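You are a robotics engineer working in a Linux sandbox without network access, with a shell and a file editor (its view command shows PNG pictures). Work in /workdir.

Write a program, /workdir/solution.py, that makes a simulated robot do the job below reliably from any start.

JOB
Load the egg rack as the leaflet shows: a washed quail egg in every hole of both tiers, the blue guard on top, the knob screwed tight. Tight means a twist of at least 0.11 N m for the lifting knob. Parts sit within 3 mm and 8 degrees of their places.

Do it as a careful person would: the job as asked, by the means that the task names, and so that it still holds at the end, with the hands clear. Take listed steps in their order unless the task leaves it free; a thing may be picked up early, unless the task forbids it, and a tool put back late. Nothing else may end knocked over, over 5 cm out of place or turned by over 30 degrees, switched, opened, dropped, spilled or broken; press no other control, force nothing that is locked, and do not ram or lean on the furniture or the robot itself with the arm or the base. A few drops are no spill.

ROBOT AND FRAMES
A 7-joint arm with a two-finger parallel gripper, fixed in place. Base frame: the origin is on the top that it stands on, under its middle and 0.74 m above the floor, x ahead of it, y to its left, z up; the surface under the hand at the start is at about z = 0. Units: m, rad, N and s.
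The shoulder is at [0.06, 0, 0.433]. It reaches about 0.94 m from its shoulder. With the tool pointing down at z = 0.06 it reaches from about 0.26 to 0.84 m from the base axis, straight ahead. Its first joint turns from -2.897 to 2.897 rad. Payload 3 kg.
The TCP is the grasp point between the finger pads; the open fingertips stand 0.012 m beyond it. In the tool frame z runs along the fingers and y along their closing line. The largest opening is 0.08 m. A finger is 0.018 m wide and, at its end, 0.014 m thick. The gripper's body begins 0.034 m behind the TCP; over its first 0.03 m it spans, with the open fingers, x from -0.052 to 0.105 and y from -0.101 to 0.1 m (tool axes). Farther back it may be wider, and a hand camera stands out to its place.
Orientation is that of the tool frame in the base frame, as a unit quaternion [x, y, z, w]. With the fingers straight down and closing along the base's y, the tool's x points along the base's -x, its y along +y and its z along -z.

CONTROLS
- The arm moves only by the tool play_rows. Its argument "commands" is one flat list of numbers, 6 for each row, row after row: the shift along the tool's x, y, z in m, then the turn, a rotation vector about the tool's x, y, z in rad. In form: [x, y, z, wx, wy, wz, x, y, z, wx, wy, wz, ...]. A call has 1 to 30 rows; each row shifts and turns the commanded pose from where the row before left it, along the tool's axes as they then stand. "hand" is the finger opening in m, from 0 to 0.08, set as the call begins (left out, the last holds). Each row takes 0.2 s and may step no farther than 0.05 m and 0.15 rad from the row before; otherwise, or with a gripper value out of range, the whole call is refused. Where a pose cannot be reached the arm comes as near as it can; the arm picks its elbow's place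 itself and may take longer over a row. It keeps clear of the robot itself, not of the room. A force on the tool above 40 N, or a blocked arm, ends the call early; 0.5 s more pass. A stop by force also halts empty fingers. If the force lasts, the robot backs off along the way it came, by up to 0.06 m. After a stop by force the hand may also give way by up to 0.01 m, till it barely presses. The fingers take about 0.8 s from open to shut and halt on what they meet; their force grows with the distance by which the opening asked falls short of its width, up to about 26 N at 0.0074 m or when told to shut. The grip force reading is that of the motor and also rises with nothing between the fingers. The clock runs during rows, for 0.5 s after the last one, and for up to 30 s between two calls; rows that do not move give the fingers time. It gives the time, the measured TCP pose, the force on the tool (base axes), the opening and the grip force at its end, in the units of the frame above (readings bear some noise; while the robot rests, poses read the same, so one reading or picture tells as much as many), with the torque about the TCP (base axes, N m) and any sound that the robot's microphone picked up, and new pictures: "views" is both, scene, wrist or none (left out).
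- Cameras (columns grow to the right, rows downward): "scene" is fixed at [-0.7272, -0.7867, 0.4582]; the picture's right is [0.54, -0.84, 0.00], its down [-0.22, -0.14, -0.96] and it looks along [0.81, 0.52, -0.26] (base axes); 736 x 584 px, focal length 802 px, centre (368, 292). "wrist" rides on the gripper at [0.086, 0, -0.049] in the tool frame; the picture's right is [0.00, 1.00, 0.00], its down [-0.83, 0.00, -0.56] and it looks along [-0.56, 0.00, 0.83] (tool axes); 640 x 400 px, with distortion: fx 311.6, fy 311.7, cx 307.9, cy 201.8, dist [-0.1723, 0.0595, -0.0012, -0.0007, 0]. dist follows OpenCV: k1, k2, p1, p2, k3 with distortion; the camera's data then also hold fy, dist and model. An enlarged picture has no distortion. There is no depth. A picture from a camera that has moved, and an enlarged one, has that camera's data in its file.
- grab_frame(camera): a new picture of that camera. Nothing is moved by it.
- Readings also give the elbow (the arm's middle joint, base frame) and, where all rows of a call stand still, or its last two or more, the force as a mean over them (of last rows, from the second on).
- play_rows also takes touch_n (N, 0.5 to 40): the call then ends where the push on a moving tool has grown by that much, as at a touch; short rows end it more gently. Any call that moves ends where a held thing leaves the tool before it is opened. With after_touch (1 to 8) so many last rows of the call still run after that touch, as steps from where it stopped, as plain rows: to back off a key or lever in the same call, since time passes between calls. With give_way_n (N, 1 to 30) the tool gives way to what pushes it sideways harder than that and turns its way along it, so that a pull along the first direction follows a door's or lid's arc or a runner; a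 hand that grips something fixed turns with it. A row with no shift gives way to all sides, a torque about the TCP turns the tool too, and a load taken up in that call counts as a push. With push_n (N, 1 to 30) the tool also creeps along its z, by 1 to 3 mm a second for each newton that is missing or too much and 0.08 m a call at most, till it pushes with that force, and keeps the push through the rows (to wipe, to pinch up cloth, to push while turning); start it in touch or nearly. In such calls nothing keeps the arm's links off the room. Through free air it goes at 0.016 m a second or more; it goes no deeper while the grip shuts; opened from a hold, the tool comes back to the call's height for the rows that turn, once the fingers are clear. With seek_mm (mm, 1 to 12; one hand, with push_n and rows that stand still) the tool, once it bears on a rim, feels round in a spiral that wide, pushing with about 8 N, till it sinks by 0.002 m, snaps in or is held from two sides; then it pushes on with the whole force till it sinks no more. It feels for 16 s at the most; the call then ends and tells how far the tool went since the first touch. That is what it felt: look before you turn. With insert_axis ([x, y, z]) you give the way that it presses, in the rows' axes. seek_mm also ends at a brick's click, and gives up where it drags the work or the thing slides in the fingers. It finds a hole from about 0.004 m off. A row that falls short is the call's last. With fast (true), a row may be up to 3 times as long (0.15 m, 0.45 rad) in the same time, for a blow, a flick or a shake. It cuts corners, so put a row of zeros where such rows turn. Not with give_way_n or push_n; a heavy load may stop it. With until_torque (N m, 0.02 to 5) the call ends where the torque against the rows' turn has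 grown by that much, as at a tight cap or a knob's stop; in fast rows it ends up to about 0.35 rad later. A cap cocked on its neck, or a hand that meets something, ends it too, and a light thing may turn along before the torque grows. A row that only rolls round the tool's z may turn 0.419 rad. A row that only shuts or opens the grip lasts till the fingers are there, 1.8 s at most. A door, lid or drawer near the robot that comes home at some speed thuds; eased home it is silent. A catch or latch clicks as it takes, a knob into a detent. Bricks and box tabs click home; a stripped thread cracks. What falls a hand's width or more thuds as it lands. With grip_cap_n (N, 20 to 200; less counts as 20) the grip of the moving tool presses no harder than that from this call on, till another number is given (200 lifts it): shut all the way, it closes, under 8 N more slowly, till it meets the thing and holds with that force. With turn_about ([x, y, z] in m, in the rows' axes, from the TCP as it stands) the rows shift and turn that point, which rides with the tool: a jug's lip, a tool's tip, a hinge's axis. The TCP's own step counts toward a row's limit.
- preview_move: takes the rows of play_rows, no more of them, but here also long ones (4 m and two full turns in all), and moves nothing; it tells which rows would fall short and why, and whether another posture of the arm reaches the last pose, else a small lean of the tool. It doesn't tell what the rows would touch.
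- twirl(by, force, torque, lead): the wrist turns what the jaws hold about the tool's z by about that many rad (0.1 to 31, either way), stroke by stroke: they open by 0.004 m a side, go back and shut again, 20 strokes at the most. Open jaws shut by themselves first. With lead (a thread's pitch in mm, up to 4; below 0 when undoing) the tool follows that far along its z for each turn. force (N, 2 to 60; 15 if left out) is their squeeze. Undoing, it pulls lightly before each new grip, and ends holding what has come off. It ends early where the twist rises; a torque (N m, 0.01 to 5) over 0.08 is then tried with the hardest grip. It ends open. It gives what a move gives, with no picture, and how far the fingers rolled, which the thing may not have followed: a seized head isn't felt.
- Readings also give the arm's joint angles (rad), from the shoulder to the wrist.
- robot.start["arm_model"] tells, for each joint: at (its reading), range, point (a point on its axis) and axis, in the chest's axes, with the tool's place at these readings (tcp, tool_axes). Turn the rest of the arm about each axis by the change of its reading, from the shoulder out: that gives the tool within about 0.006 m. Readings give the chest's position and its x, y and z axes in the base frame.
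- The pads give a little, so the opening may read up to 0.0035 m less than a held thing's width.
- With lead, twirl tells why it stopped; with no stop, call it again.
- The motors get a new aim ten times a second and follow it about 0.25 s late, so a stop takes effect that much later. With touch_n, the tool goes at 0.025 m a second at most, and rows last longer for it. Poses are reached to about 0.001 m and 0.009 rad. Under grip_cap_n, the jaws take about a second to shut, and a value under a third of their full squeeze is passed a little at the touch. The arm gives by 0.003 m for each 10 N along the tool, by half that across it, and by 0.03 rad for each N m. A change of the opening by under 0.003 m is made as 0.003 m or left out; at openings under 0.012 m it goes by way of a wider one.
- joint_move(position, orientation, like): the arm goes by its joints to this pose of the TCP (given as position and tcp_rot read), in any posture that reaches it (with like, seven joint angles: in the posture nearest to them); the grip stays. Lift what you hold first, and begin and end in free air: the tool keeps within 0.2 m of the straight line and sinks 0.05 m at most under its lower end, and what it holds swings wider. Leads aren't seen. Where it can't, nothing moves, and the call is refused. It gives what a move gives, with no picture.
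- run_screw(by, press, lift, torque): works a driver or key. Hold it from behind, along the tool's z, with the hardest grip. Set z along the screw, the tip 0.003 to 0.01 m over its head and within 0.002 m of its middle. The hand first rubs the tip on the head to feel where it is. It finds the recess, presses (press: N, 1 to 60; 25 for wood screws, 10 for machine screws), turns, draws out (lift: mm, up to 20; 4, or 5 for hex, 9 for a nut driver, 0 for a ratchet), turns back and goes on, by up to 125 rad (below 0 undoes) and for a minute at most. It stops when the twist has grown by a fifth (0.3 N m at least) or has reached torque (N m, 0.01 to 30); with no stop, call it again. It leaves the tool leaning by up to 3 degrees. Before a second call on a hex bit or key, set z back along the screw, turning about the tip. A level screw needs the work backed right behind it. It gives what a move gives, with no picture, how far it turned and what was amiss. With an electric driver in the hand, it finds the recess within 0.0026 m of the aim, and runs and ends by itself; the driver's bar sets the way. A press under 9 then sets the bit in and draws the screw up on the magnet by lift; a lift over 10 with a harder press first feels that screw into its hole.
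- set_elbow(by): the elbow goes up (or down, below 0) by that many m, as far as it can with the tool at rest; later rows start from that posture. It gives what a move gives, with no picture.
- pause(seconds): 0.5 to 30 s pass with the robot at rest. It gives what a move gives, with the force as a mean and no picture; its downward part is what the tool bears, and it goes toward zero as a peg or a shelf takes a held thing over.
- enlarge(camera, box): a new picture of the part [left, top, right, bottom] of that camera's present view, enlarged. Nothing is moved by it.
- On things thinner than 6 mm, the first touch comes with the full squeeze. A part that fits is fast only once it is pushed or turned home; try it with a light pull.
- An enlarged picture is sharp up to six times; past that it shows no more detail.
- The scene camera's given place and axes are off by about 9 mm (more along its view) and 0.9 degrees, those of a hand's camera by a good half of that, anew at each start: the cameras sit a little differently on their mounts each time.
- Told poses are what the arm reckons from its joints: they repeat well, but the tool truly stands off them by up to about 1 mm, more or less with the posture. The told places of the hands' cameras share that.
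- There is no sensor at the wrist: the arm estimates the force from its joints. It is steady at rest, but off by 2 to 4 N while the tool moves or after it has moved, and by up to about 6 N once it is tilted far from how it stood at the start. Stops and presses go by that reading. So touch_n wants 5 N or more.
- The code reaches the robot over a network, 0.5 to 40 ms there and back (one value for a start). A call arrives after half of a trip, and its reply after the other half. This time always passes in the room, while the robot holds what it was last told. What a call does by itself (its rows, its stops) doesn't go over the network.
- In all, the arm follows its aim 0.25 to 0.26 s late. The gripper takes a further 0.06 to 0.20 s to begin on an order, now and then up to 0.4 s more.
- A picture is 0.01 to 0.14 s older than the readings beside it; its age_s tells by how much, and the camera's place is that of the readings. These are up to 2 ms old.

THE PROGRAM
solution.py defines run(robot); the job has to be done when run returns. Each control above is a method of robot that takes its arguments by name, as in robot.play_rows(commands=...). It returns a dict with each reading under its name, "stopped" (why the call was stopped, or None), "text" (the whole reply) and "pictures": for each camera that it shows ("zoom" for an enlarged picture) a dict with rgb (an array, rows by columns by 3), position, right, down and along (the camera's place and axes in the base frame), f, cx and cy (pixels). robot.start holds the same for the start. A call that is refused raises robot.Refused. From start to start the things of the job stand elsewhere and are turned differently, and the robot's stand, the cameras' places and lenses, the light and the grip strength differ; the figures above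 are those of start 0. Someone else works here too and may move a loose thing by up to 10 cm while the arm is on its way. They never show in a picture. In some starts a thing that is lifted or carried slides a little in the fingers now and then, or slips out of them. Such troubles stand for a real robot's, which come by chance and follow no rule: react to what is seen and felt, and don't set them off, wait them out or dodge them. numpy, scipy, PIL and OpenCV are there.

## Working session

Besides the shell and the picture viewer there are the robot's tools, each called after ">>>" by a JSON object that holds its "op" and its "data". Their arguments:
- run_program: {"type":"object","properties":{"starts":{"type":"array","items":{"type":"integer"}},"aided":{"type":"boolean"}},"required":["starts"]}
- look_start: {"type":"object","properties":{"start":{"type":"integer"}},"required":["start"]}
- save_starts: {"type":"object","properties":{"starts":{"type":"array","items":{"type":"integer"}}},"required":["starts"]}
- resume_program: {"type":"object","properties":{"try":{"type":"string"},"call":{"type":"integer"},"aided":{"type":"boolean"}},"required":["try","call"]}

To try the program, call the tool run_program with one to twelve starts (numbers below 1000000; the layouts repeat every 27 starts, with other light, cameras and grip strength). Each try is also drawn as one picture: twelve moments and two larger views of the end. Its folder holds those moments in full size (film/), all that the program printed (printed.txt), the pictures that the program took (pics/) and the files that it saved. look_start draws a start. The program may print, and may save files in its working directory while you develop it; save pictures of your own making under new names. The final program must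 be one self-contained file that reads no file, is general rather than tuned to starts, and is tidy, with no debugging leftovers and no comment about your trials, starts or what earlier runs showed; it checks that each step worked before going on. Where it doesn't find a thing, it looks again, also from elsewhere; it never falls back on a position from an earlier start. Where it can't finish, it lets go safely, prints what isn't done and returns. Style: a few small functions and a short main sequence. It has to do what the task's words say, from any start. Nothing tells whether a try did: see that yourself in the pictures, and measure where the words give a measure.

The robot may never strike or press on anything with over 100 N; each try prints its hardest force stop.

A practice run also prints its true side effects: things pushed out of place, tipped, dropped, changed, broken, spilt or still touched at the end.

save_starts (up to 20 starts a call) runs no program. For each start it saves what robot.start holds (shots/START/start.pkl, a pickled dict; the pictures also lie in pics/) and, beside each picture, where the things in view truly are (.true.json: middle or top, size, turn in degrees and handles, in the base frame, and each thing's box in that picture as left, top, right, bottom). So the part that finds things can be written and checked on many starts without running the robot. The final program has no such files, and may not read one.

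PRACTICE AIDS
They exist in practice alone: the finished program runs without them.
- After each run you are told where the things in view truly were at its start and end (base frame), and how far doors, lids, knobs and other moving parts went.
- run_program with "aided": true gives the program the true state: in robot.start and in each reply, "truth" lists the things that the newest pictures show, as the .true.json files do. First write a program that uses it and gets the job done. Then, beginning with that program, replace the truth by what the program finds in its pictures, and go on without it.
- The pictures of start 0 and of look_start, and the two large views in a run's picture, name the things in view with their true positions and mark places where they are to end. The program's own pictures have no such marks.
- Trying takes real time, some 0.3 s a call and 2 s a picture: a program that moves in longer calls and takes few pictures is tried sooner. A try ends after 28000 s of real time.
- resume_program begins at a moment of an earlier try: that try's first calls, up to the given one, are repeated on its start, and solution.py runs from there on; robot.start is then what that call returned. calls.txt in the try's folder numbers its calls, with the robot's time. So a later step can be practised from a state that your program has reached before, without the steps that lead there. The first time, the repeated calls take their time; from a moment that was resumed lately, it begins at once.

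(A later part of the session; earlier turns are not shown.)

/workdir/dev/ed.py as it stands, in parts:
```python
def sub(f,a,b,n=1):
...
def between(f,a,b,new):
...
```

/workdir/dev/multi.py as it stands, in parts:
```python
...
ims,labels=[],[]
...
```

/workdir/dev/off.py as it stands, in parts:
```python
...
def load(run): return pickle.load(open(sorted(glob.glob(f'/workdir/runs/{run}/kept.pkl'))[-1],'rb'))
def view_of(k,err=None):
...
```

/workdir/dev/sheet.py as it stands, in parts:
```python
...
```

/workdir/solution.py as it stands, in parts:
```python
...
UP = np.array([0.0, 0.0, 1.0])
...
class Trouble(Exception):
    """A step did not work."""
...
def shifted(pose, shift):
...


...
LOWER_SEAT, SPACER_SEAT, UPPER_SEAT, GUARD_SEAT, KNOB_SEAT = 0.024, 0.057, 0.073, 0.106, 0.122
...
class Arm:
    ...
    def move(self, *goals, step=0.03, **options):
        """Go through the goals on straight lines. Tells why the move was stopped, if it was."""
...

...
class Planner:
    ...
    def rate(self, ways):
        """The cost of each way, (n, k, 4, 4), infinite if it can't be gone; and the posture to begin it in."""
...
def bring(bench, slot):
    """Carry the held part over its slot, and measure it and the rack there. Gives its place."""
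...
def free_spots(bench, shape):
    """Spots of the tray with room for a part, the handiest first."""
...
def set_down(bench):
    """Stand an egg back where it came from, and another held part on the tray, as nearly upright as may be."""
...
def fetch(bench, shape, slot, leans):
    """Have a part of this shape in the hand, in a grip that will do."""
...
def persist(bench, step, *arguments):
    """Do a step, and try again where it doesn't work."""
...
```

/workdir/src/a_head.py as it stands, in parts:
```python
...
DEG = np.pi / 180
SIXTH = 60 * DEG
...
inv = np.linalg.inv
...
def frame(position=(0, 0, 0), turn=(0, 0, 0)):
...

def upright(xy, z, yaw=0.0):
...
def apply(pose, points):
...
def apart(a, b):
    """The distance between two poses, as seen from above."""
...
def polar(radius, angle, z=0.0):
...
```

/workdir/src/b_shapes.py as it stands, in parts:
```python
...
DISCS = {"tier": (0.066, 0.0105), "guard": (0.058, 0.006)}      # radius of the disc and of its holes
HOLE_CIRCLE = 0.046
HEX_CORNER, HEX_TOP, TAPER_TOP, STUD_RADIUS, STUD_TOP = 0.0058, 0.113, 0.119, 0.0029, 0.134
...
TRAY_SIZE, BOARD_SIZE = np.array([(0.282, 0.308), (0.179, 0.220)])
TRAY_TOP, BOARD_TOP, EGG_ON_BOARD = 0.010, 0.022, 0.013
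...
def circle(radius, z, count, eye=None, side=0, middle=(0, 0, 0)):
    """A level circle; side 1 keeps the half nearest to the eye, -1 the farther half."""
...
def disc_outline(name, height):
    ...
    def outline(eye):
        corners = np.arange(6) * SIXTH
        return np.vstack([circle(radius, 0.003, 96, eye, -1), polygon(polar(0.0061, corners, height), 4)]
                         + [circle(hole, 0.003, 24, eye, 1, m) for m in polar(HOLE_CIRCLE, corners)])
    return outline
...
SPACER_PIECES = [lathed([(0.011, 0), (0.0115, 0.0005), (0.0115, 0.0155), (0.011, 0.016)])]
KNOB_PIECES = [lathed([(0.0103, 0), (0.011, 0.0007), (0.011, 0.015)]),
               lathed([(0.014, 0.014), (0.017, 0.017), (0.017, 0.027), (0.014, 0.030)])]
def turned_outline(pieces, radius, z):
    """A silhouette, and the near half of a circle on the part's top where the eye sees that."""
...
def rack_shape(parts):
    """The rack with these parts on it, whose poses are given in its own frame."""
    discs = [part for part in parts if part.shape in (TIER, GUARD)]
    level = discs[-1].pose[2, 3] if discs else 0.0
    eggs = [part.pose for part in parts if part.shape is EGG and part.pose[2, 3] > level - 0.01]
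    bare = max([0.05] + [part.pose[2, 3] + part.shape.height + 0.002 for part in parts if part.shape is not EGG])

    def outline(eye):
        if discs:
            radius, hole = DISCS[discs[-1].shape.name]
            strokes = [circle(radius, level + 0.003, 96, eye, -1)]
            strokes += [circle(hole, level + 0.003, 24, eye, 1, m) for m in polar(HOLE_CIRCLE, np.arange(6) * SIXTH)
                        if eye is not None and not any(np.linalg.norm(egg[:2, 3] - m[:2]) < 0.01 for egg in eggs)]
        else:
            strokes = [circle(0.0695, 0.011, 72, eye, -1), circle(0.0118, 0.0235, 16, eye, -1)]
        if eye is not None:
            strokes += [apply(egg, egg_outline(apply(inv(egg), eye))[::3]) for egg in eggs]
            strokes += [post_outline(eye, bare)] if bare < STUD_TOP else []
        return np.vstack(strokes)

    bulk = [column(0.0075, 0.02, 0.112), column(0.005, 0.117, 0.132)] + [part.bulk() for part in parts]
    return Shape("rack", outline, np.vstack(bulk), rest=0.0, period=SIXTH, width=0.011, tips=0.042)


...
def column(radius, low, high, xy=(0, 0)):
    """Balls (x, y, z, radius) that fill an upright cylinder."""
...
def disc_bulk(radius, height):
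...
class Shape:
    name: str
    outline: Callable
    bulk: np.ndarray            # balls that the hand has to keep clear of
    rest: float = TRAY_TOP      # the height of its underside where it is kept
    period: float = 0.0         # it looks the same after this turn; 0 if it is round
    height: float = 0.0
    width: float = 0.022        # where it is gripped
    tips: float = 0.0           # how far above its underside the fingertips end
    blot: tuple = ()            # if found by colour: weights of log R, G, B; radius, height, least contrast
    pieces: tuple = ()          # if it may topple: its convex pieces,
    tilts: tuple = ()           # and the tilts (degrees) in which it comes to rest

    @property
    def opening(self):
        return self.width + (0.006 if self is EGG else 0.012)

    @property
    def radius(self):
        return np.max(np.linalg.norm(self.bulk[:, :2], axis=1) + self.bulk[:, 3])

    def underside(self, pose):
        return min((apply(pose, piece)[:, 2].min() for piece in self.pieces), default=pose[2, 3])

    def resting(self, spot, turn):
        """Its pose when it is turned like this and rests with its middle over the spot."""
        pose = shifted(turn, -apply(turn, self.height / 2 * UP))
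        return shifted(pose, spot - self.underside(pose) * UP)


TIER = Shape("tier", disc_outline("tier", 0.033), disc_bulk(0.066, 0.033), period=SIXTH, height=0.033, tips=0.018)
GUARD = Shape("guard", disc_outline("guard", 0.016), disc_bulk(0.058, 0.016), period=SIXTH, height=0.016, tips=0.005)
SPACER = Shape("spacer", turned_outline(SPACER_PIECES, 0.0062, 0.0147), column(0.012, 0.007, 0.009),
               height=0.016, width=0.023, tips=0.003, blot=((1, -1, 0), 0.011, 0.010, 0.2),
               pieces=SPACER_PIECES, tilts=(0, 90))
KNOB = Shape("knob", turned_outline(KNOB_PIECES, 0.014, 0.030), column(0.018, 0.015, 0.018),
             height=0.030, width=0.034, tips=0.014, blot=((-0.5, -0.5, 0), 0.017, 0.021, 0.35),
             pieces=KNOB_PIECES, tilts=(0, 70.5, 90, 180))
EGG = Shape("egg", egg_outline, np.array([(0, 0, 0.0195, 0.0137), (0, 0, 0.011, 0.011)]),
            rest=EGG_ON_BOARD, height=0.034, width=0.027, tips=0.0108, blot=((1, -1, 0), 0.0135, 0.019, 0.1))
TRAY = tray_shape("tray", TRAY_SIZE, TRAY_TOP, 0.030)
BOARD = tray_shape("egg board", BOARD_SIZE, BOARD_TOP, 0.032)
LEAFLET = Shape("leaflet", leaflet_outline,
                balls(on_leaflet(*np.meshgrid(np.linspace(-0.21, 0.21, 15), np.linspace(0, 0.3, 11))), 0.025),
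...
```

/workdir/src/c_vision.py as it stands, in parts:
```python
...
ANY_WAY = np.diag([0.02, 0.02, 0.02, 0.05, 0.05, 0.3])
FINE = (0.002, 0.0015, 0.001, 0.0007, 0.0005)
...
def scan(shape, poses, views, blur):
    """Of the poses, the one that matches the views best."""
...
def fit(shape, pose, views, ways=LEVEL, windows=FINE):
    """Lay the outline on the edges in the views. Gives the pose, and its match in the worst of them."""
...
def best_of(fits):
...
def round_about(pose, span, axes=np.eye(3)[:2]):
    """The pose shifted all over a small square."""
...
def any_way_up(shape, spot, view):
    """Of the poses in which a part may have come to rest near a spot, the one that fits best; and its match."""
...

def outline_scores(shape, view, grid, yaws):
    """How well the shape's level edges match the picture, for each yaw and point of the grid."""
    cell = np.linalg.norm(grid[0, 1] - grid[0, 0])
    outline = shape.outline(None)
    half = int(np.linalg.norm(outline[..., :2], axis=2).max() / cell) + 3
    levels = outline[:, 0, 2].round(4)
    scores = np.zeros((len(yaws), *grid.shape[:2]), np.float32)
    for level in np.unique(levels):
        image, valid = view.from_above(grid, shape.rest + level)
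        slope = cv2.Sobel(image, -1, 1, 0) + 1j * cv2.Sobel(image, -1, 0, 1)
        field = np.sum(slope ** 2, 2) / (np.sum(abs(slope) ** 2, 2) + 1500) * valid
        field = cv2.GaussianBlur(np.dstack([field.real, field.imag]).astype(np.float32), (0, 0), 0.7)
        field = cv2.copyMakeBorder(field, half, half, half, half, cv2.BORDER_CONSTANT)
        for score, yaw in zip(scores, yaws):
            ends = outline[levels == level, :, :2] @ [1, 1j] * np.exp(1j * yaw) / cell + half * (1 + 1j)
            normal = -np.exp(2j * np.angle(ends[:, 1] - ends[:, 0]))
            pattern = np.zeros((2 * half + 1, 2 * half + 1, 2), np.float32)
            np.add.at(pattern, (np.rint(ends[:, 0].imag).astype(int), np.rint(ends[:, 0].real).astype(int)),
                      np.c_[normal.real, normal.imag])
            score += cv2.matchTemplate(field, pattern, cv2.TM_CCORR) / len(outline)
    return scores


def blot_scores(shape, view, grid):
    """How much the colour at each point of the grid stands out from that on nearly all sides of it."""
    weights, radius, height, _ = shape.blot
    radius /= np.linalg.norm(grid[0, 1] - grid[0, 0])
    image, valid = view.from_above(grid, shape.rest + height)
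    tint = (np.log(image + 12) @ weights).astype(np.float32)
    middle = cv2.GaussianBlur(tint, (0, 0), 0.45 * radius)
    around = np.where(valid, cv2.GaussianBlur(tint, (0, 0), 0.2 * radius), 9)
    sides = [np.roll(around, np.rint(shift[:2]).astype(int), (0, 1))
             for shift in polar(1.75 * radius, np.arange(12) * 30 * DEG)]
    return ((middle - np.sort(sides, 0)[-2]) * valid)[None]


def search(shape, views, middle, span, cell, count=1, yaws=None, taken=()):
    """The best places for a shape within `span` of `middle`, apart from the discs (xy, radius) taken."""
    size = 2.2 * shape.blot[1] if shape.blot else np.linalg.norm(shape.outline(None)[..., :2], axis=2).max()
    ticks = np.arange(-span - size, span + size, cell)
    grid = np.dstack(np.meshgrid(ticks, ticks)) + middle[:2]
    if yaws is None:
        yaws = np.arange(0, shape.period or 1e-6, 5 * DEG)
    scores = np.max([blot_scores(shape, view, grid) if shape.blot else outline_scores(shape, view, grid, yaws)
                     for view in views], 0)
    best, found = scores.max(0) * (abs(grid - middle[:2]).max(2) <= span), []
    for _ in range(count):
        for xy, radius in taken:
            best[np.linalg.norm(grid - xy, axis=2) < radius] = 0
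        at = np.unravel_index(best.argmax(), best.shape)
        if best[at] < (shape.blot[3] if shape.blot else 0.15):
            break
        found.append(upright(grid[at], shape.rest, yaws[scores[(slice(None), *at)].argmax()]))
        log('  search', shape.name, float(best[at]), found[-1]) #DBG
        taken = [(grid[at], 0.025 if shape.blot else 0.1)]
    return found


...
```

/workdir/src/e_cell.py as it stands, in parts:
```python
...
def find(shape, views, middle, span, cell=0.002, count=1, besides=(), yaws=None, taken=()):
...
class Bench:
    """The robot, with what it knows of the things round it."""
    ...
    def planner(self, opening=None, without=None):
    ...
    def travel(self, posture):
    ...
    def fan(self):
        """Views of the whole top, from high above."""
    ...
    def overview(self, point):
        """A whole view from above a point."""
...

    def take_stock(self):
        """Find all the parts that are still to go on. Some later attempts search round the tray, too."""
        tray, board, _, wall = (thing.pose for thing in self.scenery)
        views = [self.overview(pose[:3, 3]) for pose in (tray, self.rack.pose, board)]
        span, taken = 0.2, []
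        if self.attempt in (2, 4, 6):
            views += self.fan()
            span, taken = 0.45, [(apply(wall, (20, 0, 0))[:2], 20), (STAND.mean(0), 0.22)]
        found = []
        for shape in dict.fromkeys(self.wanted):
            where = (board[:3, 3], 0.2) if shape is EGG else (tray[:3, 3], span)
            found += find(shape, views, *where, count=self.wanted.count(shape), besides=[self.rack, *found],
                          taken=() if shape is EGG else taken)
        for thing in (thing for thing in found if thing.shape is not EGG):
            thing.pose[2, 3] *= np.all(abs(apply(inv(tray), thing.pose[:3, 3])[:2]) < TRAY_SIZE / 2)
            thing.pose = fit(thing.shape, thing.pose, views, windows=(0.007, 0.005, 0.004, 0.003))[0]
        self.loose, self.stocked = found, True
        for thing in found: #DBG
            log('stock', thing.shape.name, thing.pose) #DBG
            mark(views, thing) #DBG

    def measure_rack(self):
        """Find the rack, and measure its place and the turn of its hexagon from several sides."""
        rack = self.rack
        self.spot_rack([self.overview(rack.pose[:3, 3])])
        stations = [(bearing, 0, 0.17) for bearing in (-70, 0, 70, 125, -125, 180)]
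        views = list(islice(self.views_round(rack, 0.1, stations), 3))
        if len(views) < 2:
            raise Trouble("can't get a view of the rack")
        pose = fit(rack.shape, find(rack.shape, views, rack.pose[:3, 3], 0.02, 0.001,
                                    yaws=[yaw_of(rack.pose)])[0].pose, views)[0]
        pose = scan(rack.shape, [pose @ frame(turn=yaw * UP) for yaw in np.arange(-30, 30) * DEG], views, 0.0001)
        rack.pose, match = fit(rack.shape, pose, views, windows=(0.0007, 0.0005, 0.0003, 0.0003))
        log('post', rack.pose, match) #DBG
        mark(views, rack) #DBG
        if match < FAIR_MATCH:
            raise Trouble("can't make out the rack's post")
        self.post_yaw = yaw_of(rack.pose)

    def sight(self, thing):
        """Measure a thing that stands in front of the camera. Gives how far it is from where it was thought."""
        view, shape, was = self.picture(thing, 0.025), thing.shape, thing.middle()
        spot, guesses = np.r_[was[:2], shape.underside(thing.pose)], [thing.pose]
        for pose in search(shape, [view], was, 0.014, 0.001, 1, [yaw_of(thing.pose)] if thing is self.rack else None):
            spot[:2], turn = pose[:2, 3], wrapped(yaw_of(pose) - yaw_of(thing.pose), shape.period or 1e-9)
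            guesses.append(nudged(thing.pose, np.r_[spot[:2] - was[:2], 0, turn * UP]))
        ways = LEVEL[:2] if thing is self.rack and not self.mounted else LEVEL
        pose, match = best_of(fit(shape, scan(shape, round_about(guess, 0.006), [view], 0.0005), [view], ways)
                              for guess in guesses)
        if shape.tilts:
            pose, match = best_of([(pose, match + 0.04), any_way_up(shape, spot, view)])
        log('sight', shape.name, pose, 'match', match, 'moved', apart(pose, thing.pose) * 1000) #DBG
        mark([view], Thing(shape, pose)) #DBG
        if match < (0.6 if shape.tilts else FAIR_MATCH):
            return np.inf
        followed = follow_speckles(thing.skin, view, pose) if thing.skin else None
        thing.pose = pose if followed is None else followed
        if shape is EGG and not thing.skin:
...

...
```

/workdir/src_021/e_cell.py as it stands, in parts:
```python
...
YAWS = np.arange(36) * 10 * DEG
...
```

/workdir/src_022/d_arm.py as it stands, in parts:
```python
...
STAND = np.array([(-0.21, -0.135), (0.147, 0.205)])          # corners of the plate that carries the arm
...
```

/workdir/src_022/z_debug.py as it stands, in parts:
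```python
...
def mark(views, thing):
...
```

```bash
cd /workdir && for s in 57 3; do echo "== $s"; grep -E "TOSSED|TROUBLE|rescue|ways up|sight (knob|spacer)|set down|held|stock (knob)|gripped|grasp knob|NOTE" runs/023_start$s/log.txt | cut -c1-150 | awk '/TOSSED/{n++} n<1' | head -60; done
```

```text
== 57
 53 stock knob (805.5 374.1 10.0 y0.0 t0.0) pic 11,12,13
 65 grasp knob 14.31 14.04 (805.5 374.1 10.0 y0.0 t0.0) yaw 210.00 lean 40.00 [0.39 1.12 0.07 1.51 -0.13 -0.18 -3.14] offset 0
 69   ways up 0.84 0.36 0.35 0.54
 69 sight knob (806.0 374.2 10.0 y0.0 t0.0) match 0.88 moved 0.44 pic 18
 73   gripped 32.80 [-1.80 -1.00 0.50]
 79 set down (795.6 367.5 10.0 y0.0 t0.0) [1.01 -0.25 0.40] [-2.00 2.10 2.40]
 81 grasp knob 14.27 14.15 (795.6 367.5 10.0 y0.0 t0.0) yaw 210.00 lean 40.00 [0.38 1.09 0.06 1.57 -0.13 -0.22 -3.13] offset 0
 86   ways up 0.84 0.29 0.33 0.50
 86 sight knob (796.6 366.9 10.0 y0.0 t0.0) match 0.88 moved 1.18 pic 19
 90   gripped 32.80 [-1.10 0.20 0.80]
 96 set down (795.6 367.5 10.0 y-0.0 t0.0) [-0.23 -0.27 -0.40] [-0.60 -0.20 3.10]
 98 grasp knob 14.27 14.15 (795.6 367.5 10.0 y0.0 t0.0) yaw 210.00 lean 40.00 [0.38 1.09 0.06 1.57 -0.13 -0.22 -3.13] offset 0
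103   ways up 0.84 0.30 0.35 0.53
103 sight knob (795.1 367.3 10.0 y0.0 t0.0) match 0.88 moved 0.45 pic 20
107   gripped 32.80 [-1.30 -0.40 1.70]
113 set down (795.6 367.5 10.0 y0.0 t0.0) [-0.04 -0.07 0.10] [-1.40 0.10 5.00]
115 TROUBLE can't get a good grip of the knob
118 grasp knob 14.31 14.19 (795.6 367.5 10.0 y0.0 t0.0) yaw 210.00 lean 40.00 [0.38 1.09 0.06 1.57 -0.13 -0.22 -3.13] offset 0
123   ways up 0.84 0.33 0.32 0.57
123 sight knob (794.8 367.1 10.0 y0.0 t0.0) match 0.88 moved 0.86 pic 22
127   gripped 32.80 [-1.30 0.50 0.30]
133 set down (776.2 346.8 10.0 y-20.0 t0.0) [-0.05 -0.96 -0.30] [-2.00 0.20 1.90]
135 grasp knob 14.44 14.17 (776.2 346.8 10.0 y-20.0 t0.0) yaw 220.00 lean 40.00 [0.58 1.05 -0.09 1.69 0.21 -0.28 -3.15] offset 0
140   ways up 0.84 0.36 0.36 0.53
140 sight knob (776.4 346.4 10.0 y-20.0 t0.0) match 0.88 moved 0.44 pic 23
144   gripped 32.80 [-1.90 0.40 -0.10]
145 NOTE play_rows ['stopped in row 4: the held thing left the tool [774.30 346.30 78.80]
145 TROUBLE the arm was stopped: stopped in row 4: the held thing left the tool; the commanded pose is now the measured one
176 stock knob (774.2 347.0 10.0 y0.0 t0.0) pic 25,26,27,28,29,30,31,32
176 grasp knob 14.48 14.15 (774.2 347.0 10.0 y0.0 t0.0) yaw 160.00 lean 40.00 [1.12 1.23 -0.71 1.50 -0.02 0.27 -1.85] offset 0
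181   ways up 0.84 0.28 0.35 0.57
181 sight knob (774.5 347.2 10.0 y0.0 t0.0) match 0.88 moved 0.38 pic 33
185   gripped 32.50 [-3.80 -1.10 0.10]
191 set down (776.2 346.8 10.0 y40.0 t0.0) [0.40 0.69 1.80] [-2.30 -0.50 5.50]
193 grasp knob 14.48 14.19 (776.2 346.8 10.0 y40.0 t0.0) yaw 150.00 lean 40.00 [0.83 1.10 -0.31 1.65 0.46 -0.20 -3.03] offset 0
198   ways up 0.84 0.38 0.36 0.57
198 sight knob (776.5 347.4 10.0 y40.0 t0.0) match 0.88 moved 0.66 pic 34
202   gripped 32.80 [-2.60 0.10 -0.70]
208 set down (795.6 367.5 10.0 y60.0 t0.0) [-0.12 0.38 0.50] [-1.40 0.40 3.10]
210 grasp knob 14.53 14.26 (795.6 367.5 10.0 y60.0 t0.0) yaw 130.00 lean 40.00 [0.86 1.16 -0.37 1.52 0.45 -0.12 -2.97] offset 0
215   ways up 0.84 0.34 0.36 0.58
215 sight knob (795.2 367.9 10.0 y60.0 t0.0) match 0.88 moved 0.51 pic 35
219   gripped 32.80 [-3.00 -1.10 -0.20]
225 set down (795.6 367.5 10.0 y60.0 t0.0) [0.21 -0.51 0.20] [-1.60 0.40 0.40]
227 TROUBLE can't get a good grip of the knob
230 grasp knob 14.59 14.17 (795.6 367.5 10.0 y60.0 t0.0) yaw 160.00 lean 40.00 [0.14 1.14 0.28 1.52 -0.50 -0.15 -3.14] offset 0
235   ways up 0.83 0.29 0.33 0.54
235 sight knob (796.5 367.5 10.0 y60.0 t0.0) match 0.87 moved 0.95 pic 37
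239   gripped 32.80 [-0.20 1.80 1.10]
245 set down (794.9 387.5 10.0 y60.0 t0.0) [0.74 0.14 0.10] [-1.30 0.10 2.40]
247 grasp knob 14.49 14.21 (794.9 387.5 10.0 y60.0 t0.0) yaw 160.00 lean 40.00 [0.19 1.15 0.27 1.49 -0.46 -0.14 -3.15] offset 0
252   ways up 0.84 0.38 0.34 0.53
252 sight knob (795.3 387.4 10.0 y60.0 t0.0) match 0.88 moved 0.42 pic 38
256   gripped 32.50 [-0.40 0.80 1.60]
262 set down (776.2 346.8 10.0 y-0.0 t0.0) [-0.66 0.06 -0.00] [-2.50 -1.40 2.30]
264 grasp knob 14.53 14.16 (776.2 346.8 10.0 y0.0 t0.0) yaw 160.00 lean 40.00 [1.12 1.24 -0.70 1.49 -0.02 0.27 -1.85] offset 0
269   ways up 0.84 0.33 0.35 0.59
269 sight knob (775.5 347.1 10.0 y0.0 t0.0) match 0.88 moved 0.78 pic 39
273   gripped 32.50 [-2.40 0.40 0.40]
279 set down (794.9 387.5 10.0 y40.0 t0.0) [-0.58 -0.36 0.10] [-0.70 0.50 1.50]
== 3
 54 stock knob (804.7 374.0 10.0 y0.0 t0.0) pic 11,12,13
 66 grasp knob 14.30 14.04 (804.7 374.0 10.0 y0.0 t0.0) yaw 210.00 lean 40.00 [0.39 1.12 0.07 1.51 -0.13 -0.18 -3.14] offset 0
 70   ways up 0.84 0.38 0.35 0.51
 70 sight knob (804.9 373.8 10.0 y0.0 t0.0) match 0.88 moved 0.37 pic 18
 74   gripped 32.80 [1.40 1.60 -2.70]
 80 set down (796.0 367.9 10.0 y-0.0 t0.0) [-0.20 0.09 -0.60] [-0.20 0.50 -0.70]
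 82 grasp knob 14.27 14.15 (796.0 367.9 10.0 y0.0 t0.0) yaw 210.00 lean 40.00 [0.39 1.10 0.06 1.57 -0.13 -0.21 -3.13] offset 0
 87   ways up 0.83 0.41 0.35 0.58
 87 sight knob (796.0 368.1 10.0 y0.0 t0.0) match 0.87 moved 0.28 pic 19
 91   gripped 32.80 [2.10 2.70 -0.60]
 97 set down (796.0 367.9 10.0 y0.0 t0.0) [-0.19 -0.75 -0.30] [1.70 1.30 -0.50]
 99 grasp knob 14.27 14.15 (796.0 367.9 10.0 y0.0 t0.0) yaw 210.00 lean 40.00 [0.39 1.10 0.06 1.57 -0.13 -0.21 -3.13] offset 0
104   ways up 0.83 0.27 0.36 0.56
104 sight knob (795.9 367.6 10.0 y0.0 t0.0) match 0.87 moved 0.24 pic 20
108   gripped 32.80 [0.50 1.90 -2.90]
114 set down (796.0 367.9 10.0 y0.0 t0.0) [-0.13 0.31 0.10] [1.80 1.70 -2.60]
116 TROUBLE can't get a good grip of the knob
119 grasp knob 14.30 14.19 (796.0 367.9 10.0 y0.0 t0.0) yaw 210.00 lean 40.00 [0.39 1.10 0.06 1.57 -0.13 -0.21 -3.13] offset 0
124   ways up 0.83 0.39 0.37 0.57
124 sight knob (796.0 367.8 10.0 y0.0 t0.0) match 0.87 moved 0.11 pic 22
128   gripped 32.80 [1.20 0.70 -0.80]
134 set down (776.7 347.2 10.0 y-20.0 t0.0) [-0.15 -0.02 -0.90] [-0.90 0.10 0.40]
136 grasp knob 14.43 14.17 (776.7 347.2 10.0 y-20.0 t0.0) yaw 220.00 lean 40.00 [0.58 1.05 -0.09 1.69 0.21 -0.28 -3.15] offset 0
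141   ways up 0.82 0.35 0.36 0.56
141 sight knob (777.5 347.5 10.0 y-20.0 t0.0) match 0.86 moved 0.93 pic 23
145   gripped 32.80 [-0.50 0.60 -2.20]
151 set down (776.7 347.2 10.0 y-60.0 t0.0) [0.90 -0.68 0.20] [-0.40 0.50 2.80]
153 grasp knob 14.24 14.09 (776.7 347.2 10.0 y-60.0 t0.0) yaw 220.00 lean 40.00 [1.11 1.24 -0.70 1.49 -0.02 0.27 -1.85] offset 0
158   ways up 0.78 0.34 0.39 0.51
158 sight knob (777.6 346.6 10.0 y-60.0 t0.0) match 0.86 moved 1.07 pic 24
162   gripped 32.80 [-0.10 0.60 -1.80]
168 set down (776.7 347.2 10.0 y-40.0 t0.0) [-0.31 -0.04 0.10] [1.70 1.70 -1.60]
170 TROUBLE can't get a good grip of the knob
173 grasp knob 14.56 14.15 (776.7 347.2 10.0 y-40.0 t0.0) yaw 240.00 lean 40.00 [0.58 1.05 -0.09 1.69 0.21 -0.28 -3.15] offset 0
178   ways up 0.82 0.39 0.36 0.49
178 sight knob (775.6 347.3 10.0 y-40.0 t0.0) match 0.86 moved 1.02 pic 26
182   gripped 32.80 [0.00 1.00 -2.20]
188 set down (776.7 347.2 10.0 y-60.0 t0.0) [0.31 0.46 -0.80] [0.60 0.10 0.40]
190 grasp knob 14.48 14.17 (776.7 347.2 10.0 y-60.0 t0.0) yaw 220.00 lean 40.00 [1.11 1.24 -0.70 1.49 -0.02 0.27 -1.85] offset 0
195   ways up 0.82 0.35 0.37 0.56
195 sight knob (777.0 347.5 10.0 y-60.0 t0.0) match 0.86 moved 0.48 pic 27
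199   gripped 32.80 [0.30 0.70 -2.00]
205 set down (796.0 367.9 10.0 y-0.0 t0.0) [-0.04 -0.53 0.10] [1.30 1.10 -2.10]
207 grasp knob 14.60 14.18 (796.0 367.9 10.0 y0.0 t0.0) yaw 210.00 lean 40.00 [0.39 1.10 0.06 1.57 -0.13 -0.21 -3.13] offset 0
212   ways up 0.83 0.40 0.37 0.58
212 sight knob (796.1 367.5 10.0 y0.0 t0.0) match 0.87 moved 0.40 pic 28
216   gripped 32.80 [1.70 -0.20 -2.00]
222 set down (796.0 367.9 10.0 y0.0 t0.0) [0.28 0.52 -0.10] [0.80 1.00 -1.60]
224 TROUBLE can't get a good grip of the knob
227 grasp knob 14.51 14.18 (796.0 367.9 10.0 y0.0 t0.0) yaw 190.00 lean 40.00 [0.86 1.16 -0.37 1.52 0.45 -0.12 -2.97] offset 0
232   ways up 0.83 0.29 0.34 0.57
232 sight knob (796.1 368.1 10.0 y0.0 t0.0) match 0.87 moved 0.26 pic 30
236   gripped 32.80 [0.10 2.50 -1.40]
242 set down (796.0 367.9 10.0 y20.0 t0.0) [-0.45 0.10 0.10] [-1.00 1.70 0.10]
244 grasp knob 14.61 14.21 (796.0 367.9 10.0 y20.0 t0.0) yaw 160.00 lean 40.00 [1.02 1.24 -0.58 1.49 0.34 0.01 -2.54] offset 0
249   ways up 0.84 0.36 0.37 0.53
249 sight knob (796.3 367.8 10.0 y20.0 t0.0) match 0.87 moved 0.39 pic 31
253   gripped 32.80 [1.10 0.80 -1.50]
259 set down (776.7 347.2 10.0 y0.0 t0.0) [-0.66 -0.98 0.20] [-0.10 0.20 -0.90]
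261 grasp knob 14.47 14.15 (776.7 347.2 10.0 y0.0 t0.0) yaw 170.00 lean 40.00 [1.12 1.23 -0.69 1.58 0.21 0.09 -2.21] offset 0
```

```bash
cd /workdir && cat > dev/blot.py <<'EOF'
exec(open('/workdir/dev/off.py').read())
def log(*a): pass
import re
def cands(shape,views,mid,span,n=5,taken=()):
    size=2.2*shape.blot[1]; ticks=np.arange(-span-size,span+size,0.002); grid=np.dstack(np.meshgrid(ticks,ticks))+mid[:2]
    best=np.max([blot_scores(shape,v,grid) for v in views],0)[0]*(abs(grid-mid[:2]).max(2)<=span); out=[]
    for xy,r in taken: best[np.linalg.norm(grid-xy,axis=2)<r]=0
    for _ in range(n):
        at=np.unravel_index(best.argmax(),best.shape); out.append('%.2f(%.0f,%.0f)'%(best[at],*grid[at]*1000)); best[np.linalg.norm(grid-grid[at],axis=2)<0.025]=0
    return ' '.join(out)
for run,near,far in (('023_start70',[62,63,64],range(70,78)),('023_start12',[100,101,102],range(108,116)),('023_start3',[47,48,49],range(56,64)),('023_start5',[43,44,45],range(52,60)),('023_start10',[21,22,23],range(29,37))):
    K=load(run)['kept']; L=open(f'/workdir/runs/{run}/log.txt').read()
    g=re.findall(r'scenery tray \((\S+) (\S+)',L)[-1]; mid=np.array([float(g[0]),float(g[1])])/1e3
    g=re.findall(r'scenery leaflet \((\S+) (\S+) \S+ y(\S+)',L)[-1]; wall=upright((float(g[0])/1e3,float(g[1])/1e3),0,float(g[2])*DEG)
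    taken=[(apply(wall,(20,0,0))[:2],20),(STAND.mean(0),0.23)]
    for sh in(SPACER,KNOB):
        print(run,sh.name,'near',cands(sh,[view_of(K[i]) for i in near],mid,0.2,taken=taken))
        print(run,sh.name,'far ',cands(sh,[view_of(K[i]) for i in far],mid,0.45,taken=taken))
EOF
python3 dev/blot.py; grep -B6 -A8 "is not where" runs/022_start75/log.txt | cut -c1-150 | head -40
```

```text
023_start70 spacer near 0.47(54,-368) 0.13(154,-226) 0.12(86,-250) 0.12(126,-258) 0.12(142,-186)
023_start70 spacer far  0.49(52,-368) 0.42(-300,-578) 0.41(-296,-524) 0.36(-332,-514) 0.35(-288,-492)
023_start70 knob near 0.84(131,-419) 0.35(63,-359) 0.32(281,-219) 0.31(111,-219) 0.26(211,-307)
023_start70 knob far  0.85(129,-421) 0.55(417,41) 0.55(495,117) 0.55(453,9) 0.53(385,81)
023_start12 spacer near 0.39(264,-21) 0.14(234,167) 0.13(274,149) 0.13(218,-61) 0.12(290,-53)
023_start12 spacer far  0.51(266,-21) 0.50(160,-387) 0.44(142,-361) 0.43(110,-377) 0.39(132,-401)
023_start12 knob near 0.33(267,-23) 0.29(369,89) 0.21(281,245) 0.19(123,213) 0.15(369,127)
023_start12 knob far  0.49(243,-395) 0.42(343,419) 0.40(269,461) 0.37(209,419) 0.35(371,69)
023_start3 spacer near 0.48(732,377) 0.14(656,355) 0.12(662,275) 0.12(776,281) 0.12(754,241)
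023_start3 spacer far  0.47(732,377) 0.29(1166,161) 0.27(318,217) 0.26(270,269) 0.26(318,325)
023_start3 knob near 0.48(719,376) 0.43(637,350) 0.26(643,240) 0.21(791,256) 0.21(617,248)
023_start3 knob far  0.54(709,370) 0.49(1167,184) 0.48(633,350) 0.40(1165,242) 0.38(733,378)
023_start5 spacer near 0.44(127,-405) 0.13(183,-229) 0.13(177,-187) 0.12(107,-243) 0.12(151,-255)
023_start5 spacer far  0.47(127,-405) 0.44(-301,-581) 0.40(-293,-525) 0.35(-329,-513) 0.34(-287,-491)
023_start5 knob near 1.02(36,-363) 0.45(132,-399) 0.32(142,-217) 0.28(288,-209) 0.28(230,-315)
023_start5 knob far  1.02(36,-363) 0.45(126,-403) 0.44(484,103) 0.43(414,105) 0.41(-324,-545)
023_start10 spacer near 0.44(407,-218) 0.12(233,-32) 0.12(227,-118) 0.12(265,-100) 0.11(195,-50)
023_start10 spacer far  0.47(159,-584) 0.46(407,-218) 0.44(129,-600) 0.42(81,-600) 0.41(143,-554)
023_start10 knob near 0.69(374,-205) 0.27(362,-227) 0.26(366,-73) 0.25(232,-75) 0.23(230,-225)
023_start10 knob far  0.94(348,-249) 0.51(192,221) 0.41(242,-591) 0.36(348,225) 0.34(264,261)
576   speckles 0.93 (361.9 360.5 68.0 y-139.0 t1.6)
580 placed egg [-0.42 0.08 0.00] 0.84 pic 99
580   speckles 0.75 (289.1 301.5 68.1 y165.6 t5.6)
580 grasp egg 2.99 1.39 (289.1 301.5 68.1 y165.6 t5.6) yaw 200.00 lean 0.00 [0.73 0.16 0.16 2.71 0.12 0.34 0.68] offset 0
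584 sight egg (289.6 301.6 68.1 y165.6 t5.6) match 0.79 moved 0.47 pic 100
584   speckles 0.38 (290.2 301.7 68.0 y167.4 t3.5)
584 TROUBLE the egg is not where it was
591 placed egg [-0.15 0.13 0.00] 0.82 pic 102
591   speckles 0.75 (289.4 301.8 68.1 y165.6 t5.5)
591 grasp egg 3.35 1.52 (289.4 301.8 68.1 y165.6 t5.5) yaw 200.00 lean 0.00 [0.72 0.16 0.17 2.72 0.13 0.33 0.66] offset 0
595 sight egg (289.5 301.7 68.1 y165.6 t5.5) match 0.78 moved 0.09 pic 103
595   speckles 0.39 (290.5 301.9 68.0 y167.7 t2.5)
595 TROUBLE the egg is not where it was
602 placed egg [0.14 0.28 0.00] 0.84 pic 105
602   speckles 0.77 (289.9 301.8 68.1 y165.1 t5.1)
605 placed egg [-0.75 -0.00 0.00] 0.80 pic 106
605   speckles 0.93 (334.1 285.7 68.0 y108.9 t1.1)
608 placed egg [-0.16 -0.00 0.00] 0.85 pic 107
608   speckles 0.90 (283.1 346.7 68.0 y110.2 t1.1)
611 placed egg [-0.57 -0.30 0.00] 0.80 pic 108
611   speckles 0.94 (369.7 315.4 68.0 y-151.1 t1.0)
```

```bash
cd /workdir && grep -h "search knob" runs/02[12]*/log.txt | awk '{print $4}' | sort -n | uniq -c | tr '\n' ' '; echo; grep -E "knob|TROUBLE" runs/022_start35/log.txt | tail -32 | cut -c1-140; grep -h "search spacer" runs/02[12]*/log.txt | awk '{print $4}' | sort -n | uniq -c | tr '\n' ' '
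```

```text
      1 0.45       1 0.61       2 0.62       1 0.64       2 0.65       2 0.67       3 0.69       1 0.70       4 0.71       2 0.72       1 0.73       3 0.74       4 0.75       5 0.76       3 0.77       2 0.78       6 0.79       2 0.80       2 0.82       2 0.83       2 0.84       2 0.85       2 0.86       2 0.88       1 0.89       3 0.91       1 0.94       1 0.95       1 0.96       1 0.98       1 1.00       1 1.11       2 1.17       1 1.27 
 53   search knob 0.84 (76.1 -444.9 10.0 y0.0 t0.0)
 53 stock knob (71.2 -441.9 10.0 y0.0 t0.0) pic 11,12,13
 90 TROUBLE the tier does not come to rest in its place
171 TROUBLE the egg stood askew
222 TROUBLE the egg stood askew
275 TROUBLE the egg stood askew
484 TROUBLE the egg stood askew
537 TROUBLE the egg stood askew
565 TROUBLE the egg stood askew
643 TROUBLE the egg stood askew
696 TROUBLE the egg stood askew
756 grasp knob 0.67 0.55 (71.2 -441.9 10.0 y0.0 t0.0) yaw 320.00 lean 0.00 [-1.55 0.43 0.00 2.54 0.00 0.18 -0.85] offset 0
760   search knob 0.89 (71.8 -441.3 10.0 y0.0 t0.0)
760 sight knob (71.1 -442.8 10.0 y0.0 t0.0) match 0.76 moved 0.88 pic 138
767 TROUBLE the arm was stopped: the held thing left the tool; the commanded pose is now the measured one
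780 TROUBLE can't find the knob
809   search knob 0.77 (430.1 -192.9 10.0 y0.0 t0.0)
809 stock knob (435.5 -193.9 0.0 y0.0 t0.0) pic 144,145,146,147,148,149,150,151
809 grasp knob none
809 TROUBLE there is no clear way to take the knob
822 TROUBLE can't find the knob
852   search knob 0.69 (430.1 -186.9 10.0 y0.0 t0.0)
852 stock knob (434.0 -185.1 0.0 y0.0 t0.0) pic 157,158,159,160,161,162,163,164
852 grasp knob none
852 TROUBLE there is no clear way to take the knob
864 TROUBLE can't find the knob
893   search knob 0.72 (430.1 -190.9 10.0 y0.0 t0.0)
893 stock knob (434.0 -187.5 0.0 y0.0 t0.0) pic 170,171,172,173,174,175,176,177
893 grasp knob none
893 TROUBLE there is no clear way to take the knob
905 TROUBLE can't find the knob
      1 0.36       3 0.38       5 0.39       1 0.40       4 0.41       5 0.42       5 0.43       7 0.44       5 0.45       4 0.46       2 0.47       5 0.48       3 0.49 
```

```bash
cd /workdir && grep -E "scenery|post " runs/022_start35/log.txt | tail -5 | cut -c1-120; python3 dev/multi.py 2 1.4 022_start35:145,158
```

```text
 16 scenery leaflet (493.7 -201.2 0.0 y-46.2 t0.0) 0.00 pic 0,1,2,3,4
 43 scenery tray (109.5 -313.5 0.0 y-51.1 t0.0) 0.00 pic 0,1,2,3,4
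 43 scenery egg board (440.0 58.3 0.0 y-46.2 t0.0) 0.42 pic 0,1,2,3,4
 43 scenery leaflet (488.0 -205.3 0.0 y-46.6 t0.0) 0.00 pic 0,1,2,3,4
 65 post (327.0 -156.7 0.0 y13.7 t0.0) 0.62 pic 15,16,17
```

View /workdir/v/a.png

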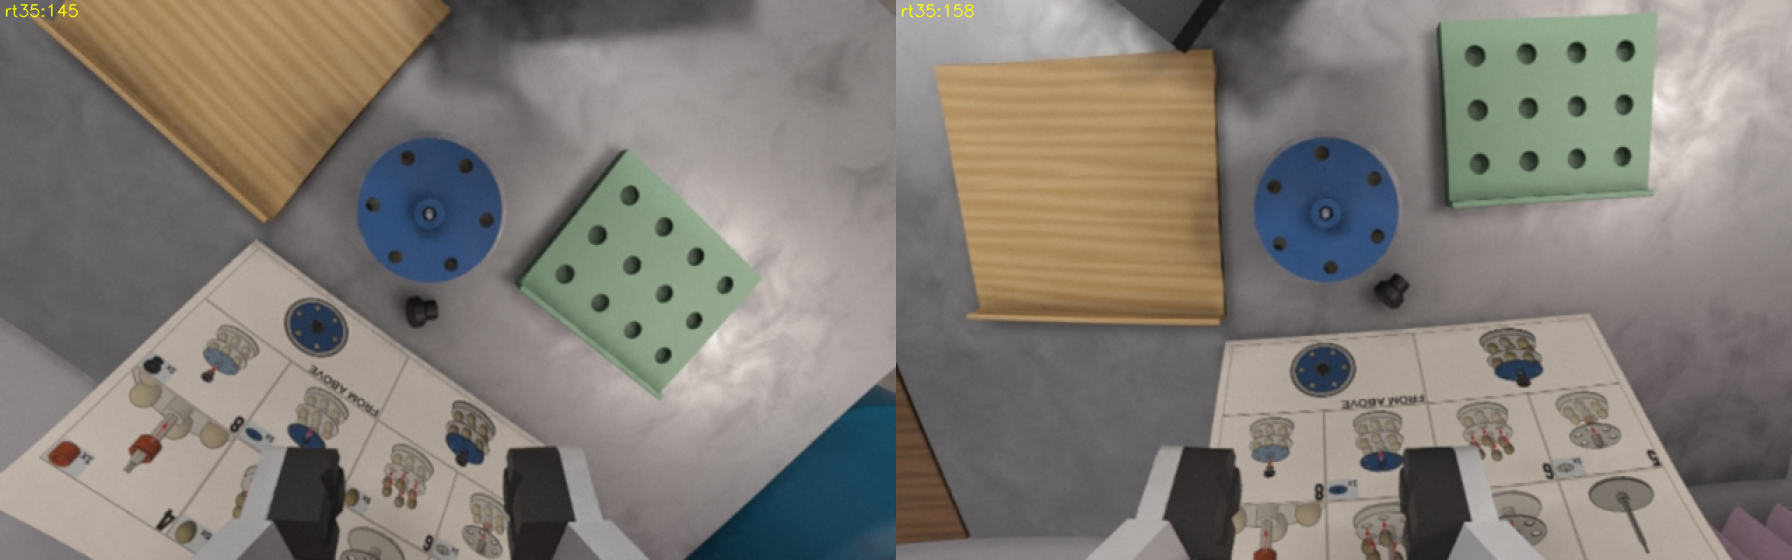

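```bash
cd /workdir && python3 - <<'EOF'
exec(open('/workdir/dev/ed.py').read())
between('e_cell.py','    def take_stock(self):','    def measure_rack(self):','''    def take_stock(self):
        """Find all the parts that are still to go on. What is missing from the tray is sought all round it."""
        tray, board, _, wall = (thing.pose for thing in self.scenery)
        views = [self.overview(pose[:3, 3]) for pose in (tray, self.rack.pose, board)]
        barred, found = [(apply(wall, (20, 0, 0))[:2], 20), (STAND.mean(0), 0.22)], []
        for shape, count in Counter(self.wanted).items():
            besides = [thing for thing in [self.rack, *found] if not (shape.tilts and thing.shape.period)]
            if shape is EGG:
                found += find(shape, views, board[:3, 3], 0.2, count=count, besides=besides)
                continue
            try:
                found += find(shape, views, tray[:3, 3], 0.2, count=count, besides=besides, taken=barred)
            except Lost:
                views += self.fan()
                found += find(shape, views, tray[:3, 3], 0.45, count=count, besides=besides, taken=barred)
        for thing in (thing for thing in found if thing.shape is not EGG):
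            thing.pose[2, 3] = self.ground(thing, found)
            thing.pose = fit(thing.shape, thing.pose, views, windows=(0.007, 0.005, 0.004, 0.003))[0]
        self.loose, self.stocked = found, True
        for thing in found: #DBG
            log('stock', thing.shape.name, thing.pose) #DBG
            mark(views, thing) #DBG

    def ground(self, part, others):
        """The height of what a part lies on: the top, the tray, or a disc."""
        on_tray = np.all(abs(apply(inv(self.scenery[0].pose), part.pose[:3, 3])[:2]) < TRAY_SIZE / 2)
        on_disc = any(disc.shape.period and 0 < apart(disc.pose, part.pose) < disc.shape.radius for disc in others)
        return TRAY_TOP * on_tray + DISC_TOP * on_disc

''')
sub('b_shapes.py','HOLE_CIRCLE = 0.046','HOLE_CIRCLE, DISC_TOP = 0.046, 0.003')
sub('b_shapes.py','circle(radius, 0.003, 96, eye, -1)','circle(radius, DISC_TOP, 96, eye, -1)')
sub('b_shapes.py','circle(hole, 0.003, 24, eye, 1, m)','circle(hole, DISC_TOP, 24, eye, 1, m)')
sub('b_shapes.py','''    level = discs[-1].pose[2, 3] if discs else 0.0
    eggs = [part.pose for part in parts if part.shape is EGG and part.pose[2, 3] > level - 0.01]''','''    level = discs[-1].pose[2, 3] + DISC_TOP if discs else 0.0
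    eggs = [part.pose for part in parts if part.shape is EGG and part.pose[2, 3] > level - 0.013]''')
sub('b_shapes.py','circle(radius, level + 0.003, 96, eye, -1)','circle(radius, level, 96, eye, -1)')
sub('b_shapes.py','circle(hole, level + 0.003, 24, eye, 1, m)','circle(hole, level, 24, eye, 1, m)')
sub('b_shapes.py','0.011, 0.010, 0.2),','0.011, 0.010, 0.25),')
sub('b_shapes.py','0.017, 0.021, 0.35),','0.017, 0.021, 0.48),')
EOF
grep -n "wanted" src/*.py | cut -c1-160
```

```text
src/e_cell.py:24:        self.wanted = [GUARD, TIER, TIER, SPACER, KNOB] + [EGG] * 12
src/e_cell.py:160:        for shape, count in Counter(self.wanted).items():
src/e_cell.py:251:        self.wanted.remove(part.shape)
src/e_cell.py:258:        self.wanted.append(part.shape)
src/f_job.py:223:    """Check that a part sits in its place, and give its pose. One that doesn't is wanted again."""
src/f_job.py:419:        missing = Counter(shape.name for shape in bench.wanted)
```

```bash
cd /workdir && cat > dev/fp.py <<'EOF'
exec(open('/workdir/dev/off.py').read())
import re
S=[]
def log(*a): S.append('%.2f'%a[2])
m=9
for f in glob.glob('/workdir/runs/02*/log.txt'):
    for g in re.findall(r'stock (knob|spacer|tier|guard) \((\S+) (\S+) 10.0',open(f).read())[:5]:
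        d=np.linalg.norm(np.array([float(g[1]),float(g[2])])/1e3-STAND.mean(0))
        if d<m: m=d; w=(f,g)
print(m,w)
for run,near in (('023_start70',[62,63,64]),('023_start12',[100,101,102]),('023_start3',[47,48,49]),('023_start5',[43,44,45]),('022_start35',[140,141,142]),('022_start57',[107,108,109])):
    K=load(run)['kept']; L=open(f'/workdir/runs/{run}/log.txt').read()
    g=re.findall(r'scenery tray \((\S+) (\S+)',L)[-1]; mid=np.array([float(g[0]),float(g[1])])/1e3
    for sh in (TIER,GUARD):
        S=[]; search(sh,[view_of(K[i]) for i in near],mid,0.2,0.002,5); print(run,sh.name,S)
EOF
python3 dev/fp.py
```

```text
0.2782380275950791 ('/workdir/runs/021_start51/log.txt', ('tier', '246.7', '30.4'))
023_start70 tier ['0.87', '0.83', '0.31', '0.21', '0.16']
023_start70 guard ['0.81', '0.33', '0.33', '0.21', '0.20']
023_start12 tier ['0.84', '0.83', '0.31']
023_start12 guard ['0.71', '0.42', '0.30']
023_start3 tier ['0.86', '0.84', '0.28', '0.15']
023_start3 guard ['0.73', '0.38', '0.33', '0.16']
023_start5 tier ['0.86', '0.77', '0.30', '0.21', '0.20']
023_start5 guard ['0.80', '0.38', '0.30', '0.22', '0.17']
022_start35 tier ['0.16']
022_start35 guard ['0.17', '0.16', '0.15']
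022_start57 tier ['0.17', '0.16', '0.16']
022_start57 guard ['0.19', '0.18', '0.18']
```

```bash
cd /workdir && python3 - <<'EOF'
exec(open('/workdir/dev/ed.py').read())
sub('b_shapes.py','''    blot: tuple = ()            # if found by colour: weights of log R, G, B; radius, height, least contrast
''','''    blot: tuple = ()            # if found by colour: weights of log R, G, B; radius; height
    least: float = 0.15         # the score at which a search has found it
''')
between('b_shapes.py','TIER = Shape("tier"','TRAY = tray_shape','''TIER = Shape("tier", disc_outline("tier", 0.033), disc_bulk(0.066, 0.033),
             period=SIXTH, height=0.033, tips=0.018, least=0.25)
GUARD = Shape("guard", disc_outline("guard", 0.016), disc_bulk(0.058, 0.016),
              period=SIXTH, height=0.016, tips=0.005, least=0.25)
SPACER = Shape("spacer", turned_outline(SPACER_PIECES, 0.0062, 0.0147), column(0.012, 0.007, 0.009),
               height=0.016, width=0.023, tips=0.003, blot=((1, -1, 0), 0.011, 0.010), least=0.25,
               pieces=SPACER_PIECES, tilts=(0, 90))
KNOB = Shape("knob", turned_outline(KNOB_PIECES, 0.014, 0.030), column(0.018, 0.015, 0.018),
             height=0.030, width=0.034, tips=0.014, blot=((-0.5, -0.5, 0), 0.017, 0.021), least=0.48,
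             pieces=KNOB_PIECES, tilts=(0, 70.5, 90, 180))
EGG = Shape("egg", egg_outline, np.array([(0, 0, 0.0195, 0.0137), (0, 0, 0.011, 0.011)]), rest=EGG_ON_BOARD,
            height=0.034, width=0.027, tips=0.0108, blot=((1, -1, 0), 0.0135, 0.019), least=0.1)
''')
sub('c_vision.py','weights, radius, height, _ = shape.blot','weights, radius, height = shape.blot')
sub('c_vision.py','if best[at] < (shape.blot[3] if shape.blot else 0.15):','if best[at] < shape.least:')
sub('e_cell.py','''        if shape.tilts:
            pose, match = best_of([(pose, match + 0.04), any_way_up(shape, spot, view)])
''','''        if shape.tilts:
            pose, match = best_of([(pose, match + 0.05), any_way_up(shape, spot, view)])
        elif shape in (TIER, GUARD) and match < 0.75:
            pose, match = best_of([(pose, match + 0.05), askew(shape, pose, view)])
''')
sub('c_vision.py','def outline_scores(','''def askew(shape, pose, view):
    """The pose of a disc that may lie with one side on something; and its match."""
    leans = [frame(polar(shape.radius, yaw + np.pi / 2), polar(-tilt * DEG, yaw)) @ frame(-polar(shape.radius, yaw + np.pi / 2))
             for yaw in YAWS[::3] for tilt in (4, 9, 14)]
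    poses = [near for lean in leans for near in round_about(pose @ lean, 0.012)[::2]]
    return fit(shape, scan(shape, poses, [view], 0.001), [view], ANY_WAY, (0.004, 0.004, 0.003) + FINE)


def outline_scores(''')
EOF
python3 - <<'EOF'
import sys
exec(open('/workdir/dev/off.py').read())
for yaw in (0,1.0):
    L=frame(polar(0.066, yaw + np.pi / 2), polar(-9 * DEG, yaw)) @ frame(-polar(0.066, yaw + np.pi / 2)); print(L[:3,3])
EOF
```

```text
[0.   0.   0.01]
[-0.    0.    0.01]
```

```bash
cd /workdir && python3 - <<'EOF'
exec(open('/workdir/dev/ed.py').read())
between('c_vision.py','def askew(shape, pose, view):','def outline_scores(','''def propped_up(shape, pose, view):
    """The pose of a disc that may lie with one side on something; and its match."""
    leans = [frame(shape.radius * tilt * UP, polar(tilt, yaw)) for yaw in YAWS[::3] for tilt in (0.07, 0.15, 0.23)]
    poses = [near for lean in leans for near in round_about(pose @ lean, 0.012)[::2]]
    return fit(shape, scan(shape, poses, [view], 0.001), [view], ANY_WAY, (0.004, 0.004, 0.003) + FINE)


''')
sub('e_cell.py','askew(shape, pose, view)','propped_up(shape, pose, view)')
sub('e_cell.py','''                found += find(shape, views, tray[:3, 3], 0.2, count=count, besides=besides, taken=barred)
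''','''                found += find(shape, views, tray[:3, 3], 0.2, count=count, besides=besides, taken=barred)
''')
EOF
cat > dev/harness.py <<'EOF'


def toss(bench, height, lean, where=None):
    arm, shape, grip = bench.arm, bench.held.shape, bench.held.pose
    spots = free_spots(bench, shape)[:4] if where is None else [where]
    tools = [shifted(frame(turn=yaw * UP) @ frame(turn=(0, lean * DEG, 0)), spot + height * UP) @ inv(grip) for spot in spots for yaw in YAWS[::3]]
    costs, postures = bench.planner(0.04).rate([[shifted(t, 0.06 * UP), t] for t in tools])
    costs += np.random.default_rng(int(height * 1000 + abs(arm.home[0]) * 1000)).random(len(costs)) * 0.5
    if not np.isfinite(costs.min()): raise Trouble('no toss')
    bench.travel(postures[costs.argmin()])
    arm.move(tools[costs.argmin()], step=0.015)
    arm.grip(0.045)
    arm.move(shifted(arm.pose, 0.06 * UP))
    log('TOSSED', shape.name, height, lean, tools[costs.argmin()] @ grip)
    bench.held, bench.stocked = None, False


def have(bench, shape, slot, leans):
    fetch(bench, shape, slot, leans)
    bring(bench, slot)


def real_run(robot):
    bench = Bench(robot)
    persist(bench, Bench.get_bearings)
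    persist(bench, Bench.take_stock)
    persist(bench, make_room)
    tray = bench.scenery[0].pose
    for shape, slot, leans, tosses in ((TIER, LOWER_SEAT * UP, (45, 0), ((0.06, 12, 'same'), (0.04, 0, 'rim'))), (TIER, UPPER_SEAT * UP, (45, 0), ()),
                                       (SPACER, SPACER_SEAT * UP, (45, 15, 0), ((0.06, -30, None), (0.04, 0, 'guard'), (0.08, -45, None))),
                                       (GUARD, GUARD_SEAT * UP, (0,), ((0.06, 15, 'same'), (0.04, 0, 'rim')))):
        try:
            persist(bench, have, shape, slot, leans)
            home = bench.taken_from
            for height, lean, where in tosses:
                guard = [t for t in bench.loose if t.shape is GUARD]
                where = {'same': home, 'rim': apply(tray, (0.141 - 0.035, 0.0, 0.01)), None: None, 'guard': guard and apply(guard[0].pose, (0.035, 0.02, 0))}[where]
                if shape is TIER and height == 0.04: where = apply(tray, (-0.141 + 0.02, apply(inv(tray), home)[1], 0.01))
                toss(bench, height, lean, where)
                persist(bench, have, shape, slot, leans)
                print(shape.name, 'regained at attempt', bench.attempt)
            if shape is TIER and not tosses:
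                set_down(bench)
            else:
                persist(bench, put_on, shape, slot if shape is TIER else (SPACER_SEAT if shape is SPACER else UPPER_SEAT) * UP, leans) if shape is not GUARD else set_down(bench)
        except Trouble as trouble:
            print(shape.name, 'FAILED', trouble)
            if bench.held: break
            bench.wanted.remove(shape)
EOF
sed -i "s/ (TIER, UPPER_SEAT \* UP, (45, 0), ()),//" dev/harness.py
./build.sh; python3 dev/mock.py 021_start29 2>&1 | cut -c1-200; cat dev/harness.py >> solution.py
```

```text
1609 solution.py
    room (321.5 129.5 0.0 y0.0 t0.0) [34.47 6.08 0.00] 0.20 [0.72 0.52 -0.05 2.34 -0.27 1.05 -0.14]
The rack is loaded and its knob is tight.
021_start29 calls 570 24s t0.8/45 e1.4/10 e1.4/20 e1.0/10 e0.9/10 e0.9/10 e1.5/10 s2.1/15 t0.5/45 e1.9/10 e1.9/20 e1.5/20 e1.5/10 e1.3/10 e2.4/20 g1.1/0 k0.8/0
```

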